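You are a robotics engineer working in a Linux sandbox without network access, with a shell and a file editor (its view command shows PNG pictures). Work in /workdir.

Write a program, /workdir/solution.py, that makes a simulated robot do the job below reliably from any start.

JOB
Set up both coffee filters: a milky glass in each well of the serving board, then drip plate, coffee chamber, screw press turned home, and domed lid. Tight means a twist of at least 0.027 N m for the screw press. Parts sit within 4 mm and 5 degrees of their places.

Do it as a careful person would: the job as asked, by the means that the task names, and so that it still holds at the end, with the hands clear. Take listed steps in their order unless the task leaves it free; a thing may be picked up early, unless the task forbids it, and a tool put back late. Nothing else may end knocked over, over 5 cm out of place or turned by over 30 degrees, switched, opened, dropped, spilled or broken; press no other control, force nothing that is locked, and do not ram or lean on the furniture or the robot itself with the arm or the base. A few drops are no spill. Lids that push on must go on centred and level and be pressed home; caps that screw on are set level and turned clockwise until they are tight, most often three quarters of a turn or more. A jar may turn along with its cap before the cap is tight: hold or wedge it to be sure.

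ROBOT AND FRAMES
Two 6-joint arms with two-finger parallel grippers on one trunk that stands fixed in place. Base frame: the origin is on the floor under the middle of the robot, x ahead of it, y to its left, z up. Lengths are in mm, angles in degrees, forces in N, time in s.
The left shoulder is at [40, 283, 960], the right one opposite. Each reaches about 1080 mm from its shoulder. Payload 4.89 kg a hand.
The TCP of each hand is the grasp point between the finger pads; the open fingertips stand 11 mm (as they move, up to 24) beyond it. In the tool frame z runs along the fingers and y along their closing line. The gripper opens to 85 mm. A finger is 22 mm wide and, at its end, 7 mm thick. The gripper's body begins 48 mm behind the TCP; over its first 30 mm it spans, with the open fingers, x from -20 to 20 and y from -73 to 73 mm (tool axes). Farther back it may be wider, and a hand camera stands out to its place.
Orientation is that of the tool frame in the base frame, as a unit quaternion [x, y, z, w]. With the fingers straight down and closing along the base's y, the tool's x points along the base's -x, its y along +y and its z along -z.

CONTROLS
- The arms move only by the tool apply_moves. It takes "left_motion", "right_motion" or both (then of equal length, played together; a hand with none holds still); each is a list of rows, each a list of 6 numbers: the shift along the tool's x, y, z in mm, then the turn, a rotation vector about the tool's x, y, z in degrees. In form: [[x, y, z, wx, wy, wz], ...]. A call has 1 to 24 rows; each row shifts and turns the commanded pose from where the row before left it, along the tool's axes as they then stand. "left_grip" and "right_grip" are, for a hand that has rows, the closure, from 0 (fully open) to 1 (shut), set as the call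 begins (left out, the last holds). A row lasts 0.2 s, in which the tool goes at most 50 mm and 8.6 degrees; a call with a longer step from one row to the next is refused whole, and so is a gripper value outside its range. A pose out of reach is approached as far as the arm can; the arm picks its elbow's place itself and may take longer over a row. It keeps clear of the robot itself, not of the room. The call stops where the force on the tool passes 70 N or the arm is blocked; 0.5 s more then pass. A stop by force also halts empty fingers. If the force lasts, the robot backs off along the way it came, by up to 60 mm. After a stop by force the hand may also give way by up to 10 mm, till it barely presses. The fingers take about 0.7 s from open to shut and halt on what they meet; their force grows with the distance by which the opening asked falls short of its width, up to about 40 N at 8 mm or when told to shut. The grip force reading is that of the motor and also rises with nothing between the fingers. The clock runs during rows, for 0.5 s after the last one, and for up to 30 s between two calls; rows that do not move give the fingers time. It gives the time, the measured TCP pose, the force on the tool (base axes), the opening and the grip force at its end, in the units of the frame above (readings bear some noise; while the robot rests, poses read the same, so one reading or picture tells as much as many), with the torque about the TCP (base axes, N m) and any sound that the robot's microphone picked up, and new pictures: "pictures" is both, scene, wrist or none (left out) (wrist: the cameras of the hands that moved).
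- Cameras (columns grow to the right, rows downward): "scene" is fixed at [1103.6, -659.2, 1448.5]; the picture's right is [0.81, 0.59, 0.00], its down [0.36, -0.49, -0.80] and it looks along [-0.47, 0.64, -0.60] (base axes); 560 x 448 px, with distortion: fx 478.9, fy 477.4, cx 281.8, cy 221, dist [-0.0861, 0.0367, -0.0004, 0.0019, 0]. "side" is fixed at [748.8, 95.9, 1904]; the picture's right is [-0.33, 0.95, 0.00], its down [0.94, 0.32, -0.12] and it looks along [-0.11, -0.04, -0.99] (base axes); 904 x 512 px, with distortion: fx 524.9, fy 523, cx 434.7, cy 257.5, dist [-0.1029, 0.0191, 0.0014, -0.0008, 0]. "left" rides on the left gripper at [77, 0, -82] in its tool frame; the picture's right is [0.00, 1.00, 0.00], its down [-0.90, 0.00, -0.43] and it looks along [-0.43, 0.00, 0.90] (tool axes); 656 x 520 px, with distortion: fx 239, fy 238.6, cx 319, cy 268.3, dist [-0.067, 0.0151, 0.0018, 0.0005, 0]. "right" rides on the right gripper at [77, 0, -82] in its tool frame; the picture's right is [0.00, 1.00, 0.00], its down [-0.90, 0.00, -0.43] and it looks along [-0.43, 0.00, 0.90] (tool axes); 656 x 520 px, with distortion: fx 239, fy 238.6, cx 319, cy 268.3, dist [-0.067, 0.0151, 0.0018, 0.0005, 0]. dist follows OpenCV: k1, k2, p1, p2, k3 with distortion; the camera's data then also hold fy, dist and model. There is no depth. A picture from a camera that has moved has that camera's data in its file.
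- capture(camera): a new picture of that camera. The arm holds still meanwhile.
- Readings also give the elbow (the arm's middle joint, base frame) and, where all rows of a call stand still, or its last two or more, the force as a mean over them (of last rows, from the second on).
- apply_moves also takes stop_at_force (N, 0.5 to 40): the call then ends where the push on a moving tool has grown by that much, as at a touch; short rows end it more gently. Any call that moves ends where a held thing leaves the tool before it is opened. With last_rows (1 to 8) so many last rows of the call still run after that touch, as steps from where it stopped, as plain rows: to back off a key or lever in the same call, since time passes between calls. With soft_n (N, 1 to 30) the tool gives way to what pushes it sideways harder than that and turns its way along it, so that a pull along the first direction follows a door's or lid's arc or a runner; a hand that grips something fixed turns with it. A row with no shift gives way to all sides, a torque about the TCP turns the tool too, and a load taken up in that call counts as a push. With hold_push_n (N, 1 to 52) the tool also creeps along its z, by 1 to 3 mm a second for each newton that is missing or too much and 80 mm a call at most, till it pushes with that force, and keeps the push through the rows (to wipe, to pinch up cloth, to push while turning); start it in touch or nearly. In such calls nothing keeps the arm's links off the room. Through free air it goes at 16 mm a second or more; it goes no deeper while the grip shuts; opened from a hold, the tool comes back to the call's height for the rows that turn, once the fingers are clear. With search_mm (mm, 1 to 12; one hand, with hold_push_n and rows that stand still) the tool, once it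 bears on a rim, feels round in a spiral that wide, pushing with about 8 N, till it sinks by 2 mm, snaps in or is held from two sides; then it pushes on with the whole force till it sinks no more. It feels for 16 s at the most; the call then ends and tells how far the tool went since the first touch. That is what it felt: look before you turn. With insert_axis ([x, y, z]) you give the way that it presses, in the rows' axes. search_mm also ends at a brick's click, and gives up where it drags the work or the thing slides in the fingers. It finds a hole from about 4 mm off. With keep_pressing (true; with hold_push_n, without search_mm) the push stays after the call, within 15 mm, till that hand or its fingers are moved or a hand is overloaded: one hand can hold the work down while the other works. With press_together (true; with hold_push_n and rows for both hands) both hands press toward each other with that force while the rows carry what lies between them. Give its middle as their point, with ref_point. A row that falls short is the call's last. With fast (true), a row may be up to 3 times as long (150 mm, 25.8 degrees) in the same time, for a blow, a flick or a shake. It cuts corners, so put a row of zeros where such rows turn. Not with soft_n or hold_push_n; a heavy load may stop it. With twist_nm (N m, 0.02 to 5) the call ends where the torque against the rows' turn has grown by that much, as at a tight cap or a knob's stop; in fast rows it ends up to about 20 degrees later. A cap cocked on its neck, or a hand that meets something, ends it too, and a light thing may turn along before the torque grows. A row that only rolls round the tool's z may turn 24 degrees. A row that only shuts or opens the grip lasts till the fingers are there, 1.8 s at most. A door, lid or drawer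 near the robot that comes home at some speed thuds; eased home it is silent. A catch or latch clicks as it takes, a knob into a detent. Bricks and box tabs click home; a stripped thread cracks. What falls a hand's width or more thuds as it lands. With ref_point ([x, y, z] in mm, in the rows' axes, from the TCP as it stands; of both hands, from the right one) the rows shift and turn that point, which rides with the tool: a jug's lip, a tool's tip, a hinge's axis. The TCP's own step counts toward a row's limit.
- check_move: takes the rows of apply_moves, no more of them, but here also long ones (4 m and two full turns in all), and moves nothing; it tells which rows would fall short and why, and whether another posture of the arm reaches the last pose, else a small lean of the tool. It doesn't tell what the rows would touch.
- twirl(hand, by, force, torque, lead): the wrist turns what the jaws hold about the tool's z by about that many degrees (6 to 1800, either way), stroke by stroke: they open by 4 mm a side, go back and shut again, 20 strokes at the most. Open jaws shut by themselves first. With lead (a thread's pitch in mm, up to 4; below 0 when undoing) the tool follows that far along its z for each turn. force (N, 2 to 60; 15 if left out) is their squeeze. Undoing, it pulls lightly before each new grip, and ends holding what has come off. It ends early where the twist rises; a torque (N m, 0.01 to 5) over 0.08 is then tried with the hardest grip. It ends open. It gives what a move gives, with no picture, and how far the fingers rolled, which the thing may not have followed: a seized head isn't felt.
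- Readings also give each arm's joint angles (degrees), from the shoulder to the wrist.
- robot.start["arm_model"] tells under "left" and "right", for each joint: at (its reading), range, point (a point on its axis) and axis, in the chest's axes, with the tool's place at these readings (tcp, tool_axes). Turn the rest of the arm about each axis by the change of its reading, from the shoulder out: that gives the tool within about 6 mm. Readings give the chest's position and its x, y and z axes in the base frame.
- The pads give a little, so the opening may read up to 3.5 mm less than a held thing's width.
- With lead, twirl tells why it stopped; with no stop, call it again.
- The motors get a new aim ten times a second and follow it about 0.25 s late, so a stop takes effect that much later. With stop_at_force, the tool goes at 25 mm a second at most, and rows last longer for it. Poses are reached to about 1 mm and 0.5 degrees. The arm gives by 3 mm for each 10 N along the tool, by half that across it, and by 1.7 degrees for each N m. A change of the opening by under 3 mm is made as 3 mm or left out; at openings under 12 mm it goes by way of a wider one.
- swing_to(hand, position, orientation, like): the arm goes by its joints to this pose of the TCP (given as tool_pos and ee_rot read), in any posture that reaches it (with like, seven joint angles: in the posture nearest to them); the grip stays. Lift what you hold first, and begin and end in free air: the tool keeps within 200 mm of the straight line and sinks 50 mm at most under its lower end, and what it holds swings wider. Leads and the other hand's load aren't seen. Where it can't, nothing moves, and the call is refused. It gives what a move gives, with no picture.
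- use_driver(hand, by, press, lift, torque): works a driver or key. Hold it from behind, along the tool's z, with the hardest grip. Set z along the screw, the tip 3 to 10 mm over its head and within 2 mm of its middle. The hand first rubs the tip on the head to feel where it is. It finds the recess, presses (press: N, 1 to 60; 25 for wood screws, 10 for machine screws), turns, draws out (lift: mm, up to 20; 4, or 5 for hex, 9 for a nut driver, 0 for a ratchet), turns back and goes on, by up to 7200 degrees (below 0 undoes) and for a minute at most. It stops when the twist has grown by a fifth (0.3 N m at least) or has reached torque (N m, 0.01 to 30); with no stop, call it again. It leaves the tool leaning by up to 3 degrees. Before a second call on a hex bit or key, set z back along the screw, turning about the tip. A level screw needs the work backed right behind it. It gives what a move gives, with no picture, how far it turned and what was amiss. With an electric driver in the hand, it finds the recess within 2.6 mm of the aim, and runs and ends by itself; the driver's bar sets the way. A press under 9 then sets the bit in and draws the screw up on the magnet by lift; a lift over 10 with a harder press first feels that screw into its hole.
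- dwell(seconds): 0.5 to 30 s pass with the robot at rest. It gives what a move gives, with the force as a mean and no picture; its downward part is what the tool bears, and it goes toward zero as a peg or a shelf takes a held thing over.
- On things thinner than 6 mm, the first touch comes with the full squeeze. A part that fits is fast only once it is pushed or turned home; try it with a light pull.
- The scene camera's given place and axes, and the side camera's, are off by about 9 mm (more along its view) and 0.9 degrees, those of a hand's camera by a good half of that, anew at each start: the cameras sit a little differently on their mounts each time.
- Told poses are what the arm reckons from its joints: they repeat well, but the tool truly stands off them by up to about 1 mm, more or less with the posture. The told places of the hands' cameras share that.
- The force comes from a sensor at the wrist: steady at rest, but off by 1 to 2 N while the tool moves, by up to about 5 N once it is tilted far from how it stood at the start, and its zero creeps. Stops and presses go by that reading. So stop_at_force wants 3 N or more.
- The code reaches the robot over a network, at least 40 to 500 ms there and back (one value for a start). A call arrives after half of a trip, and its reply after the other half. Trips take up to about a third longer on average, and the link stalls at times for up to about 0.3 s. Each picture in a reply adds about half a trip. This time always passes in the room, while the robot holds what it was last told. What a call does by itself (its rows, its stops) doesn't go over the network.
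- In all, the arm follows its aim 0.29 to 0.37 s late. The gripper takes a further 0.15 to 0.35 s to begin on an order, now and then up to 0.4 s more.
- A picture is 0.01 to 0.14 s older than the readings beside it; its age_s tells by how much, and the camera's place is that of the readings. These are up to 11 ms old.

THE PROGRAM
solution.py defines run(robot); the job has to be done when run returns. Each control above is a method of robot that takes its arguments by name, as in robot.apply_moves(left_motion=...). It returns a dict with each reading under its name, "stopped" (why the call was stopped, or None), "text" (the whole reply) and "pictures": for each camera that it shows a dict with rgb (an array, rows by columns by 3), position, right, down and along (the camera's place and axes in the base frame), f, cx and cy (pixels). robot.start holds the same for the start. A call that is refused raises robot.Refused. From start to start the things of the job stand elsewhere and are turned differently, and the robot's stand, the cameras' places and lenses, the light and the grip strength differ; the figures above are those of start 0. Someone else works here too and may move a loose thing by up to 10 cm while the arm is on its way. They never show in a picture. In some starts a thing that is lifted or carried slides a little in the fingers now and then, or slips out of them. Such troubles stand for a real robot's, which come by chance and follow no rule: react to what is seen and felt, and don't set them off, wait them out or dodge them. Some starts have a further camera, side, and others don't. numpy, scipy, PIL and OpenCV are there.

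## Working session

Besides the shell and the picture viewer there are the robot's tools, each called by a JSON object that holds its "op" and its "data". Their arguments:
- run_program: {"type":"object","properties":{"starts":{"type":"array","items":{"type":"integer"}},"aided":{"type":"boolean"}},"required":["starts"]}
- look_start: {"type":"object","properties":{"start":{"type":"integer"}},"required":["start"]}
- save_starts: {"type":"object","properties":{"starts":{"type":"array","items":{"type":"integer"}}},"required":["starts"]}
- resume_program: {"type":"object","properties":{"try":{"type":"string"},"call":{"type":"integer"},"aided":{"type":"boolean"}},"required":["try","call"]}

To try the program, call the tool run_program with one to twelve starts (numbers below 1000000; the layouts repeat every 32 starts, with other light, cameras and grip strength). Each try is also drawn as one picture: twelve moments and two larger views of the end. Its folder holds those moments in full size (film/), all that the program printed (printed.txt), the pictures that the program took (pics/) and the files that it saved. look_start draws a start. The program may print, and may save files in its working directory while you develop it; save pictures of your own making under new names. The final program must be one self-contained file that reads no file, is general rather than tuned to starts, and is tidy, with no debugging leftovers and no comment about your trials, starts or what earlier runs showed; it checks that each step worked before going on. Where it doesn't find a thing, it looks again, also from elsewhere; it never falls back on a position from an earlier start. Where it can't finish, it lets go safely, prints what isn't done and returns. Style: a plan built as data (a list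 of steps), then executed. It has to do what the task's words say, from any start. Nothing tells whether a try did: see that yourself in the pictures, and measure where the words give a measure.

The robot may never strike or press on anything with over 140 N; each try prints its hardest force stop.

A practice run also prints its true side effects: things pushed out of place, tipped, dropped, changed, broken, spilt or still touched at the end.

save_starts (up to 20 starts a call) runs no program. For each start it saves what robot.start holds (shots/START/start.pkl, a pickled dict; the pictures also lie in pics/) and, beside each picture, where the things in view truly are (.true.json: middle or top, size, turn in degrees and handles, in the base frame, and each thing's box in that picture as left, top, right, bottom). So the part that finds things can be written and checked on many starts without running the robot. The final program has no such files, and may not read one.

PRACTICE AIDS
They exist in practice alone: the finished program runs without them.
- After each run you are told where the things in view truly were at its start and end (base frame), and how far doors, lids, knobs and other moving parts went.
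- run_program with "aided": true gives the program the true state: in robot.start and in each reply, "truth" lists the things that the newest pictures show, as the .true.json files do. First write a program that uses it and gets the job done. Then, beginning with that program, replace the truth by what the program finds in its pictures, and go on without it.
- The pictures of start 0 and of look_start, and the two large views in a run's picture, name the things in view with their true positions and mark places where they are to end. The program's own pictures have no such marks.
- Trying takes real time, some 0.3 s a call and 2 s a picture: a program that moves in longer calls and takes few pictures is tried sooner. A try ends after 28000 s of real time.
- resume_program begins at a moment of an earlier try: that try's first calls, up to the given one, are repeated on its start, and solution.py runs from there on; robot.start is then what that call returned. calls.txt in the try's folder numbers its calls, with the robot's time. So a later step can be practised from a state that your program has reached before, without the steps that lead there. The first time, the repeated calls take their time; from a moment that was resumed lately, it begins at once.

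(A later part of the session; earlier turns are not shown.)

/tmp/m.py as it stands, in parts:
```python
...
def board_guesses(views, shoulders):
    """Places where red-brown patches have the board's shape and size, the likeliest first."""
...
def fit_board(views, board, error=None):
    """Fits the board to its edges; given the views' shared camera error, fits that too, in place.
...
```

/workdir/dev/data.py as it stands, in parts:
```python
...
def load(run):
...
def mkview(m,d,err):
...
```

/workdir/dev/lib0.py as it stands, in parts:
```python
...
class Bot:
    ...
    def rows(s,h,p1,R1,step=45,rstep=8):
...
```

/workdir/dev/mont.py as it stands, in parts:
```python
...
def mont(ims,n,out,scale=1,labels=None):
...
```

```bash
cd /workdir; grep -v -e stroke -e cpu -e ' part ' runs/015_start1/trace.txt | cut -c1-170 | head -135
```

```text
  0     0s == find the serving board
  2     6s board [ 643.2 -155.8  794.1    0.2] 0.91 
  2     6s == calibrate the hand cameras
 13    44s board [ 641.6 -156.2  800.4   -0.1] 0.90 [-0.   1.6 -5.2 -0.2 -0.   0.2]
 19    69s board [ 640.5 -155.   800.2  180.2] 0.95 [ 4.3  4.2  4.9 -0.3  0.4 -0.4]
 19    69s == find the parts
 19    69s    clutter [ 761.9 -343.9   83.   820.3]
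 19    69s    clutter [1148.9 -310.9   41.   830.3]
 19    69s    clutter [ 569.9 -349.9   71.   860.3]
 19    69s    clutter [ 917.9 -301.9   35.   895.3]
 19    69s    clutter [ 389.9 -349.9   86.   870.3]
 19    69s    clutter [1088.9 -298.9   35.   875.3]
 19    69s == set the milky glass of filter 1
 21    95s    again milky glass [ 448.8 -186.2  800.3] moved [ 0.2 -0.1] err [ 0.8 -0.2  0.8] tilt 0
 22    99s    again milky glass [ 449.1 -187.1  800.3] moved [ 0.4 -0.9] err [ 1.1 -1.1  0.8] tilt 0
 22    99s   reach True left cost 0.00 [ 448.8 -186.2  877.1  -46.6    0. ]
 23   101s    hold [-1.4 -0.4 77.4  0. ] bias [ 2.3  0.2 -0.9  1.1] 0.87 true [ 2.  -0.   0.8] 0
 24   104s    check [-0.   0.   0.1  0. ] 0.94 slide [0. 0. 0. 0.] true [1.8 0.4 0. ] 0
 24   104s    again well [ 582.4 -155.1  800.3] moved [-0.7  0.4] 
 25   106s    check [ 0.1  0.  -0.   0.1] 0.90 slide [0. 0. 0. 0.] true [ 2.4 -0.3  0.4] 0
 27   110s    check [ 0.   0.1  0.  -0. ] 0.95 slide [0. 0. 0. 0.] true [2.  0.3 0. ] 0
 27   110s   lowered to 0.26 seat [ 582.4 -155.1  808.3] yaw -37.81
 30   114s    again milky glass [ 581.8 -154.7  808.3] moved [-0.8  0.8] err [ 0.8 -0.7  0.8] tilt 0
 30   114s   sits True [ 581.8 -154.7  808.3] true [ 581.  -154.   807.5] 0
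 30   114s == set the milky glass of filter 2
 33   123s    again milky glass [ 808.9 -147.6  800.3] moved [ 0.2 -0.1] err [ 1.9 -1.6  0.8] tilt 0
 34   127s    again milky glass [ 809.3 -147.3  800.3] moved [0.4 0.3] err [ 2.3 -1.3  0.8] tilt 0
 34   127s   reach True right cost 0.00 [ 808.9 -147.6  877.1   10.3    0. ]
 35   129s    hold [-0.7 -0.3 76.9  0. ] bias [ 1.1 -0.2 -1.3  0.2] 0.63 true [2.3 1.1 0.8] 0
 36   131s    check [ 0.7 -0.  -0.4  0.2] 0.68 slide [0. 0. 0. 0.] true [ 2.6  1.3 -0.2] 0
 36   131s    again well [ 699.6 -156.   800.3] moved [ 0.5 -0.3] 
 37   134s    check [ 0.8 -0.  -0.4  0.3] 0.78 slide [0. 0. 0. 0.] true [ 1.9  1.1 -0.2] 0
 39   137s    check [ 0.5 -0.1 -0.   0.5] 0.87 slide [0. 0. 0. 0.] true [ 2.3  1.7 -0.4] 0
 39   137s   lowered to -0.27 seat [ 699.6 -156.   808.3] yaw 11.28
 42   141s    again milky glass [ 698.9 -156.8  808.3] moved [-0.9 -0.5] err [ 1.9 -1.8  0.8] tilt 0
 42   141s   sits True [ 698.9 -156.8  808.3] true [ 697.  -155.   807.5] 0
 42   141s == set the drip plate of filter 1
 45   151s    again drip plate [ 332.5 -175.2  800.3] moved [ 0.1 -0.2] err [ 0.5 -0.2  0.8] tilt 0
 46   154s    again drip plate [ 332.4 -175.2  800.3] moved [-0.1  0. ] err [ 0.4 -0.2  0.8] tilt 0
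 46   154s   reach True left cost 0.00 [ 332.5 -175.2  819.   -53.6    0. ]
 47   156s    hold [-0.2  0.2 19.   0. ] bias [-0.1  0.   0.1 -0.3] 0.81 true [ 0.4 -0.7 -0.2] 0
 48   160s    check [ 0.9  0.2 -0.3 -1.2] 0.69 best [-0.1  0.   0.   0. ] 0.80 slide [0. 0. 0. 0.] true [ 0.5 -0.5  0.4] 0
 48   160s    again milky glass [ 581.4 -154.6  808.3] moved [-0.4  0.1] err [ 0.4 -0.6  0.8] tilt 0
 49   163s    check [-0.1  0.   0.   0. ] 0.82 slide [0. 0. 0. 0.] true [ 0.2 -0.7  0.2] 0
 51   166s    check [ 0.9 -0.1 -0.3 -1.2] 0.67 best [-0.  0. -0.  0.] 0.84 slide [0. 0. 0. 0.] true [-0.3 -0.5 -0. ] 0
 51   166s   lowered to -0.01 seat [ 581.4 -154.6  887.3] yaw -52.82
 54   171s    again drip plate [ 580.9 -154.7  887.3] moved [-0.2 -0.2] err [-0.1  0.3  0.8] tilt 0
 54   171s   sits True [ 580.9 -154.7  887.3] true [ 581.  -155.   886.5] 0
 54   171s == set the drip plate of filter 2
 57   182s    again drip plate [947.3 -37.  800.3] moved [-0.5  0.1] err [ 0.3 -1.   0.8] tilt 0
 58   185s    again drip plate [947.4 -37.  800.3] moved [ 0.1 -0. ] err [ 0.4 -1.   0.8] tilt 0
 58   185s   reach True right cost 27.73 [947.  -37.1 821.5  15.4  20. ]
 59   187s    hold [ 6.4  0.2 20.6 20. ] bias [ 0.5 -0.2 -0.4 -0.6] 0.76 true [ 1.   0.8 -0.6] 1
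 60   190s    check [ 0.1  0.1 -0.1  0.2] 0.78 slide [0. 0. 0. 0.] true [ 0.9  1.2 -0.8] 1
 60   190s    again milky glass [ 698.6 -156.9  808.3] moved [-0.2 -0.1] err [ 1.6 -1.9  0.8] tilt 0
 61   193s    check [ 0.1  0.1 -0.1  0.1] 0.79 slide [0. 0. 0. 0.] true [ 2.   0.9 -0.6] 1
 63   196s    check [ 0.1  0.1 -0.1  0.2] 0.79 slide [0. 0. 0. 0.] true [ 2.   1.6 -0.5] 1
 63   196s   lowered to 0.35 seat [ 698.6 -156.9  887.3] yaw 11.21
 66   200s    again drip plate [ 697.6 -157.8  887.3] moved [-0.7 -0.8] err [ 0.6 -1.8  0.8] tilt 0
 66   200s   sits True [ 697.6 -157.8  887.3] true [ 697.  -156.   886.5] 0
 66   200s == set the coffee chamber of filter 1
 69   209s    again coffee chamber [347.3 -47.7 800.3] moved [-0.1  0.3] err [0.3 0.3 0.3] tilt 0
 70   212s    again coffee chamber [347.3 -47.6 800.3] moved [0.  0.1] err [0.3 0.4 0.3] tilt 0
 70   212s   reach True left cost 0.00 [347.3 -47.7 855.2 -44.4   0. ]
 71   214s    hold [ 0.7  0.5 55.2  0. ] bias [-0.7  0.1  0.5 -0.1] 0.93 true [-0.3 -0.3  0.3] 0
 72   219s    check [ 0.1 -0.   0.   0. ] 0.80 slide [0. 0. 0. 0.] true [-0.2 -0.2  0.6] 1
 72   219s    again drip plate [ 580.8 -155.1  887.3] moved [-0.1 -0.4] err [-0.2 -0.1  0.8] tilt 0
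 73   221s    check [-0.2  0.   0.1 -0.1] 0.84 slide [0. 0. 0. 0.] true [ 0.  -0.2 -0.1] 0
 75   225s    check [ 0.3 -0.2 -0.1  0.3] 0.82 slide [0. 0. 0. 0.] true [ 0.1 -1.3  0.6] 1
 75   225s   lowered to 0.18 seat [ 580.8 -155.1  895.3] yaw -37.88
 78   229s    again coffee chamber [ 580.7 -155.7  895.3] moved [-0.1 -0.4] err [0.7 0.3 0.3] tilt 0
 78   229s   sits True [ 580.7 -155.7  895.3] true [ 580. -156.  895.] 0
 78   229s == set the coffee chamber of filter 2
 82   242s    again coffee chamber [1026.9 -168.5  800.3] moved [-0.1  0.1] err [ 0.9 -1.5  0.3] tilt 0
 83   245s    again coffee chamber [1026.6 -168.4  800.3] moved [-0.3  0.2] err [ 0.6 -1.4  0.3] tilt 0
 83   245s   reach True right cost 39.90 [1024.1 -169.6  854.4 -158.2  -30. ]
 84   248s    hold [-24.6  -0.4  48.5 -30. ] bias [ 0.7  0.4 -3.1 -0.5] 0.95 true [-0.3 -0.9  0.2] 0
 85   252s    check [0.8 0.1 0.1 0.7] 0.93 slide [0. 0. 0. 0.] true [-0.4 -1.4  0.2] 0
 85   252s    again drip plate [ 698.4 -158.2  887.3] moved [ 0.8 -0.4] err [ 1.4 -2.2  0.8] tilt 0
 86   254s    check [ 0.5 -0.2 -0.   0.4] 0.93 slide [0. 0. 0. 0.] true [-0.1 -1.5 -0. ] 1
 88   258s    check [ 0.6 -0.5  0.   0.5] 0.90 slide [0. 0. 0. 0.] true [ 0.1 -1.7  0.4] 0
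 88   258s   lowered to 0.11 seat [ 698.4 -158.2  895.3] yaw -153.89
 91   262s    again coffee chamber [ 698.7 -158.6  895.3] moved [ 0.3 -0.1] err [ 0.7 -1.6  0.3] tilt 0
 91   262s   sits True [ 698.7 -158.6  895.3] true [ 698. -157.  895.] 0
 91   262s == set the screw press of filter 1
 93   271s   MOVED domed lid [741.8 -26.6 800.3] [741.  -19.3 800.3] err [1.  6.7 0.8] tilt 0
 94   274s    again screw press [643.5 -41.7 800.3] moved [-0.4  0.3] err [0.5 0.3 0.8] tilt 0
 95   276s    again screw press [643.7 -42.  800.3] moved [ 0.2 -0.4] err [ 0.7 -0.   0.8] tilt 0
 95   276s   reach True left cost 0.00 [643.5 -41.7 854.7 -28.    0. ]
 96   278s    hold [ 0.1  0.  54.5  0. ] bias [ 0.3 -0.  -1.3 -1.1] 0.81 true [ 0.6 -0.3 -0.2] 0
 97   282s    check [ 0.4  0.1 -0.6  0.2] 0.77 slide [0. 0. 0. 0.] true [0.4 0.3 0.1] 0
 97   282s    again coffee chamber [ 580.7 -155.9  895.3] moved [-0.  -0.2] err [0.7 0.1 0.3] tilt 0
 98   284s    check [ 0.5  0.2 -0.9  0.4] 0.78 slide [0. 0. 0. 0.] true [-0.1 -0.6  0.3] 0
100   289s    check [0.1 0.1 0.1 0.1] 0.40 best [11.8  2.  -0.7 -7.7] 0.64 slide [11.8  0.  -0.7 -7.7] true [ 0.5 -0.2  0.2] 0
101   291s   lowered to 0.70 seat [ 580.7 -155.9  921.8] yaw -37.93
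104   296s    again coffee chamber [ 580.3 -156.2  895.3] moved [-0.4 -0.3] err [ 0.3 -0.2  0.3] tilt 0
104   296s    press height 26.25 err [ 0.3 -0.2  0. ] tilt 0
104   296s   sits True [ 571.3 -149.2  921.8] true [ 580.  -156.   921.5] 0
104   296s == turn the screw press of filter 1 home
106   303s    again coffee chamber [ 581.7 -157.5  895.3] moved [ 1.4 -1.3] err [ 1.7 -1.5  0.3] tilt 0
162   412s    again coffee chamber [ 582.5 -157.4  895.3] moved [0.8 0.1] err [ 1.5 -1.4  0.3] tilt 0
162   412s    press height 22.04 err [ 1.5 -1.4  0.8] tilt 0
162   412s == set the screw press of filter 2
164   418s    again screw press [ 897.3 -200.9  800.3] moved [-0.5  0.2] err [ 1.3 -1.9  0.8] tilt 0
165   420s    again screw press [ 897.4 -200.8  800.3] moved [0. 0.] err [ 1.4 -1.8  0.8] tilt 0
165   420s   reach True right cost 2.70 [ 897.3 -200.9  854.7  -39.3    0. ]
166   422s    hold [ 0.8 -0.1 55.3  0. ] bias [ 0.2  0.  -1.6 -1.6] 0.84 true [ 1.4  0.  -0.2] 0
167   425s    check [-0.1 -0.1 -0.5 -3. ] 0.82 slide [-0.1  0.  -0.5 -3. ] true [0.6 0.3 0.2] 0
167   425s    again coffee chamber [ 699.6 -158.7  895.3] moved [ 0.9 -0. ] err [ 1.6 -1.7  0.3] tilt 0
168   428s    check [-0.6 -0.  -0.5 -4.1] 0.85 slide [-0.6  0.  -0.5 -4.1] true [-0.4  1.2 -0.1] 3
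170   432s    check [-0.6 -0.  -1.4 -1.3] 0.89 slide [0. 0. 0. 0.] true [-0.2  0.2 -0. ] 4
171   434s   lowered to 0.08 seat [ 699.6 -158.7  921.8] yaw -33.95
174   439s    again coffee chamber [ 699.8 -157.3  895.3] moved [0.2 1.4] err [ 0.8 -1.3  0.3] tilt 0
174   439s    press height 26.29 err [ 0.8 -1.3  0.1] tilt 0
174   439s   sits True [ 699.8 -158.2  921.8] true [ 699.  -156.   921.5] 0
174   439s == turn the screw press of filter 2 home
175   442s    again coffee chamber [ 699.9 -157.7  895.3] moved [ 0.1 -0.4] err [ 0.9 -1.7  0.3] tilt 0
232   550s    again coffee chamber [ 701.1 -159.4  895.3] moved [ 1.2 -1.7] err [ 1.1 -1.4  0.3] tilt 0
232   550s    press height 21.53 err [ 1.1 -1.4  0.3] tilt 0
232   550s == set the domed lid of filter 1
235   560s    again domed lid [478.8 -78.5 800.3] moved [-0.1 -0. ] err [ 0.8 -0.5  0.8] tilt 0
236   562s    again domed lid [478.8 -78.4 800.3] moved [0.1 0.1] err [ 0.8 -0.4  0.8] tilt 0
236   562s   reach True left cost 0.00 [478.8 -78.5 850.7 -38.    0. ]
237   564s    hold [-0.3  0.1 50.4  0. ] bias [ 0.6  0.2 -1.2  1.9] 0.75 true [ 0.9 -0.5 -0.2] 0
238   568s    check [-0.4 -0.   0.4 -0.1] 0.74 slide [0. 0. 0. 0.] true [ 0.6 -0.  -0.1] 1
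238   568s    again coffee chamber [ 581.9 -156.4  895.3] moved [-0.6  1. ] err [-0.1 -0.4  0.3] tilt 0
239   570s    check [-0.5 -0.  -0.7 -3.1] 0.65 slide [-0.5  0.  -0.7 -3.1] true [ 0.2 -0.7  0.7] 0
241   574s    check [-1.5  0.1  0.7 -2. ] 0.64 slide [0. 0. 0. 0.] true [-0.8 -0.2 -0. ] 1
242   576s   lowered to 0.25 seat [ 581.9 -156.4  949.3] yaw -37.91
245   580s    again domed lid [ 583.5 -157.2  949.3] moved [ 1. -1.] err [ 0.5 -0.2 -0.2] tilt 0
245   580s   sits True [ 583.5 -157.2  949.3] true [ 583.  -157.   949.5] 0
245   580s == set the domed lid of filter 2
247   588s   MOVED domed lid [741.  -19.3 800.3] [741.8 -26.8 800.3] err [ 1.8 -0.8  0.8] tilt 0
247   588s   reach False right cost 0.00 [741.8 -26.8 850.7  20.7   0. ]
249   593s    again domed lid [741.9 -26.9 800.3] moved [ 0.2 -0.3] err [ 1.9 -0.9  0.8] tilt 0
```

View /workdir/runs/015_start1/film.png

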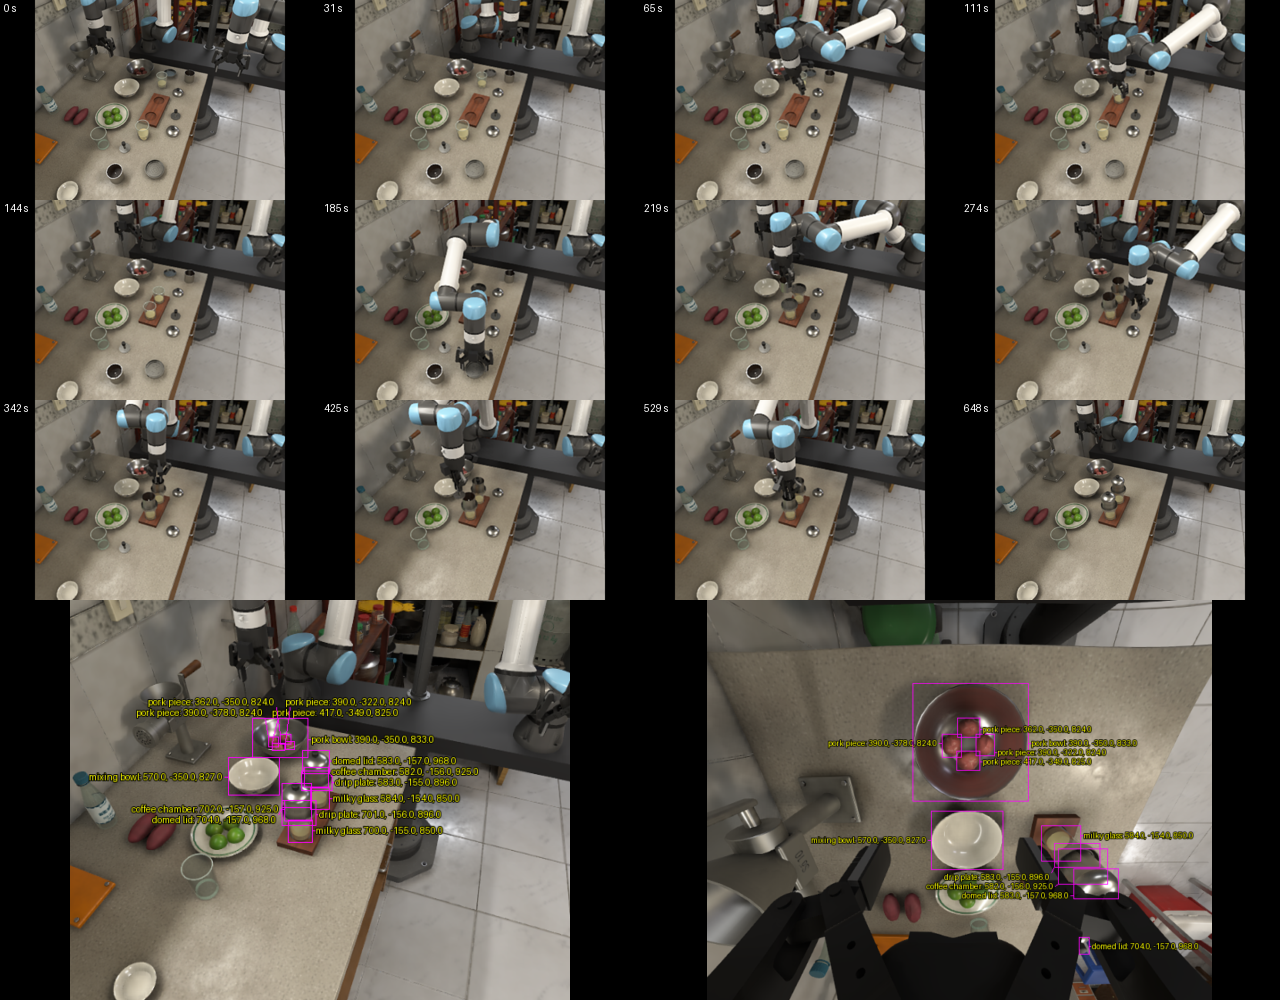

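```bash
cd /workdir; grep stroke runs/015_start1/trace.txt | cut -c1-120; cat > dev/det1.py <<'E'
import sys,time,re; sys.path[:0]=['/workdir/dev','/tmp']
from data import *; from mont import mont
import m; np.set_printoptions(suppress=True,precision=2,linewidth=200)
def tfoot(t): return np.array([t['centre'][0],t['centre'][1],t['foot_top_z'][0]],float)
def setup(run):
    run='/workdir/runs/'+run; L,P=load(run); step={e['n']:e.get('step','') for e in L}; errs={}
    for p in P: p['step']=step[p['n']]; p['kind']=next((k for k in m.KINDS if k.name in p['step']),None)
    for cam in('left','right'):
        err=np.zeros(6); V=[mkview(m,p,err) for p in P if p['cam']==cam and p['tag'].startswith('calibrate')]
        b=m.board_guesses(V[:4],np.array([[60,420,960],[60,-420,960.]]))[0]; b,q=m.fit_board(V,b,err); errs[cam]=err
    return L,P,errs,b
E
cat > /tmp/u8.py <<'E'
import sys; sys.path[:0]=['/workdir/dev']
from det1 import *
ims=[];lab=[]
for run in ('015_start0','015_start1'):
    L,P,errs,b=setup(run)
    for e in L:
        if run=='015_start1' and 175<=e['n']<=192:
            a=e['args']; r=e['reply']; rows=np.array(a['right_motion']); print(e['n'],rows.sum(0).round(1),r['right_tool_pos'],r['right_contact_force'],r['right_grip_width'])
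    for p in P:
        if p['kind'] in(m.PRESS,m.LID) and ('put' in p['tag'] or p['tag'].endswith('pick/grip')) and p['step'].endswith('2' if run[-1]=='1' else '1') and p['n']<260:
            v=mkview(m,p,errs[p['cam']]); ims.append(v.rgb[190:390,240:400]); lab.append('%s %d'%(run[-1],p['n']))
mont(ims,8,'/workdir/v/a.png',1.5,lab)
E
python3 /tmp/u8.py
```

```text
104   296s    stroke right 0 -151.39 178.61
113   316s     stroke [581.3, -156.4, 974.5] [-1.3, -1.0, 11.1] 164.50 False
119   329s     stroke [581.2, -156.5, 974.4] [-0.2, 0.0, 10.8] 164.30 False
125   342s     stroke [581.1, -156.4, 974.3] [-0.3, -0.2, 10.4] 164.80 False
132   357s     stroke [581.4, -156.3, 974.4] [-0.3, -0.3, 8.4] 164.60 False
138   370s     stroke [581.1, -156.4, 974.9] [0.2, 0.1, 8.9] 164.60 False
144   383s     stroke [580.9, -156.4, 974.1] [0.5, -0.3, 8.4] 164.40 False
150   395s     stroke [581.5, -156.4, 974.9] [0.2, 0.0, 0.7] 69.60 True
157   405s     stroke [581.8, -156.3, 975.3] [0.3, -1.2, 0.7] -133.90 True
174   439s    stroke right 0 -153.84 176.16
182   456s     stroke [699.3, -157.0, 974.9] [-0.9, -0.8, 10.5] 164.90 False
188   469s     stroke [700.1, -156.4, 974.6] [1.5, -0.4, 9.8] 164.80 False
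195   483s     stroke [700.2, -156.3, 974.5] [1.0, -0.7, 11.7] 164.80 False
202   496s     stroke [700.1, -156.3, 974.8] [1.9, 0.5, 11.9] 164.90 False
208   509s     stroke [700.4, -156.3, 974.6] [1.0, 0.1, 9.0] 164.80 False
214   522s     stroke [700.2, -156.3, 974.7] [1.1, 0.1, 11.0] 164.90 False
220   533s     stroke [699.4, -156.2, 975.4] [-1.5, -0.3, 1.3] 30.40 True
227   543s     stroke [699.8, -156.3, 975.5] [-0.7, -1.0, 1.5] -125.10 True
175 [  4.1   2.6   1.9   1.6  -4.  -45.3] [699.0, -156.7, 1025.3] [0.4, 0.1, 0.0] 85.2
176 [ 0.1  0.1 21.4  0.2  0.1  0.3] [698.9, -156.7, 1004.3] [0.1, -0.2, 0.4] 25.5
177 [0. 0. 0. 0. 0. 0.] [698.9, -156.7, 1004.3] [0.0, -0.2, 0.6] 25.5
178 [ 0.  0. 28.  0.  0.  0.] [699.1, -156.8, 975.8] [0.1, -0.8, 0.5] 25.5
179 [   0.    0.    0.    0.    0. -165.] [699.0, -156.7, 976.0] [-0.1, -1.2, 0.4] 25.5
180 [0. 0. 0. 0. 0. 0.] [699.0, -156.6, 976.0] [0.1, -0.9, 0.9] 16.5
181 [0. 0. 6. 0. 0. 0.] [699.2, -156.5, 975.7] [-1.4, -1.6, 12.3] 16.5
182 [  0.   0.   0.   0.   0. 330.] [699.3, -157.0, 974.9] [-0.9, -0.8, 10.5] 16.5
183 [ 0.  0. -6.  0.  0.  0.] [699.3, -156.7, 975.4] [0.3, -0.5, 0.5] 16.5
184 [0. 0. 0. 0. 0. 0.] [699.3, -156.7, 975.5] [-0.2, -0.6, 0.6] 24.9
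185 [   0.    0.    0.    0.    0. -330.] [699.3, -156.5, 975.4] [-0.3, -0.7, 0.2] 24.9
186 [0. 0. 0. 0. 0. 0.] [699.3, -156.4, 975.4] [-0.3, -0.8, 0.2] 16.5
187 [0. 0. 6. 0. 0. 0.] [699.4, -156.3, 975.1] [-0.5, -0.5, 11.0] 16.5
188 [  0.   0.   0.   0.   0. 330.] [700.1, -156.4, 974.6] [1.5, -0.4, 9.8] 16.5
189 [ 0.  0. -6.  0.  0.  0.] [698.9, -156.7, 975.0] [-0.3, -0.6, 0.4] 16.5
190 [0. 0. 0. 0. 0. 0.] [699.0, -156.8, 975.7] [-0.4, -1.0, 0.3] 24.9
191 [   0.    0.    0.    0.    0. -330.] [698.9, -156.7, 975.3] [-0.2, -0.7, 0.1] 24.9
192 [0. 0. 0. 0. 0. 0.] [699.0, -156.7, 975.3] [0.2, -0.3, 0.5] 16.5
```

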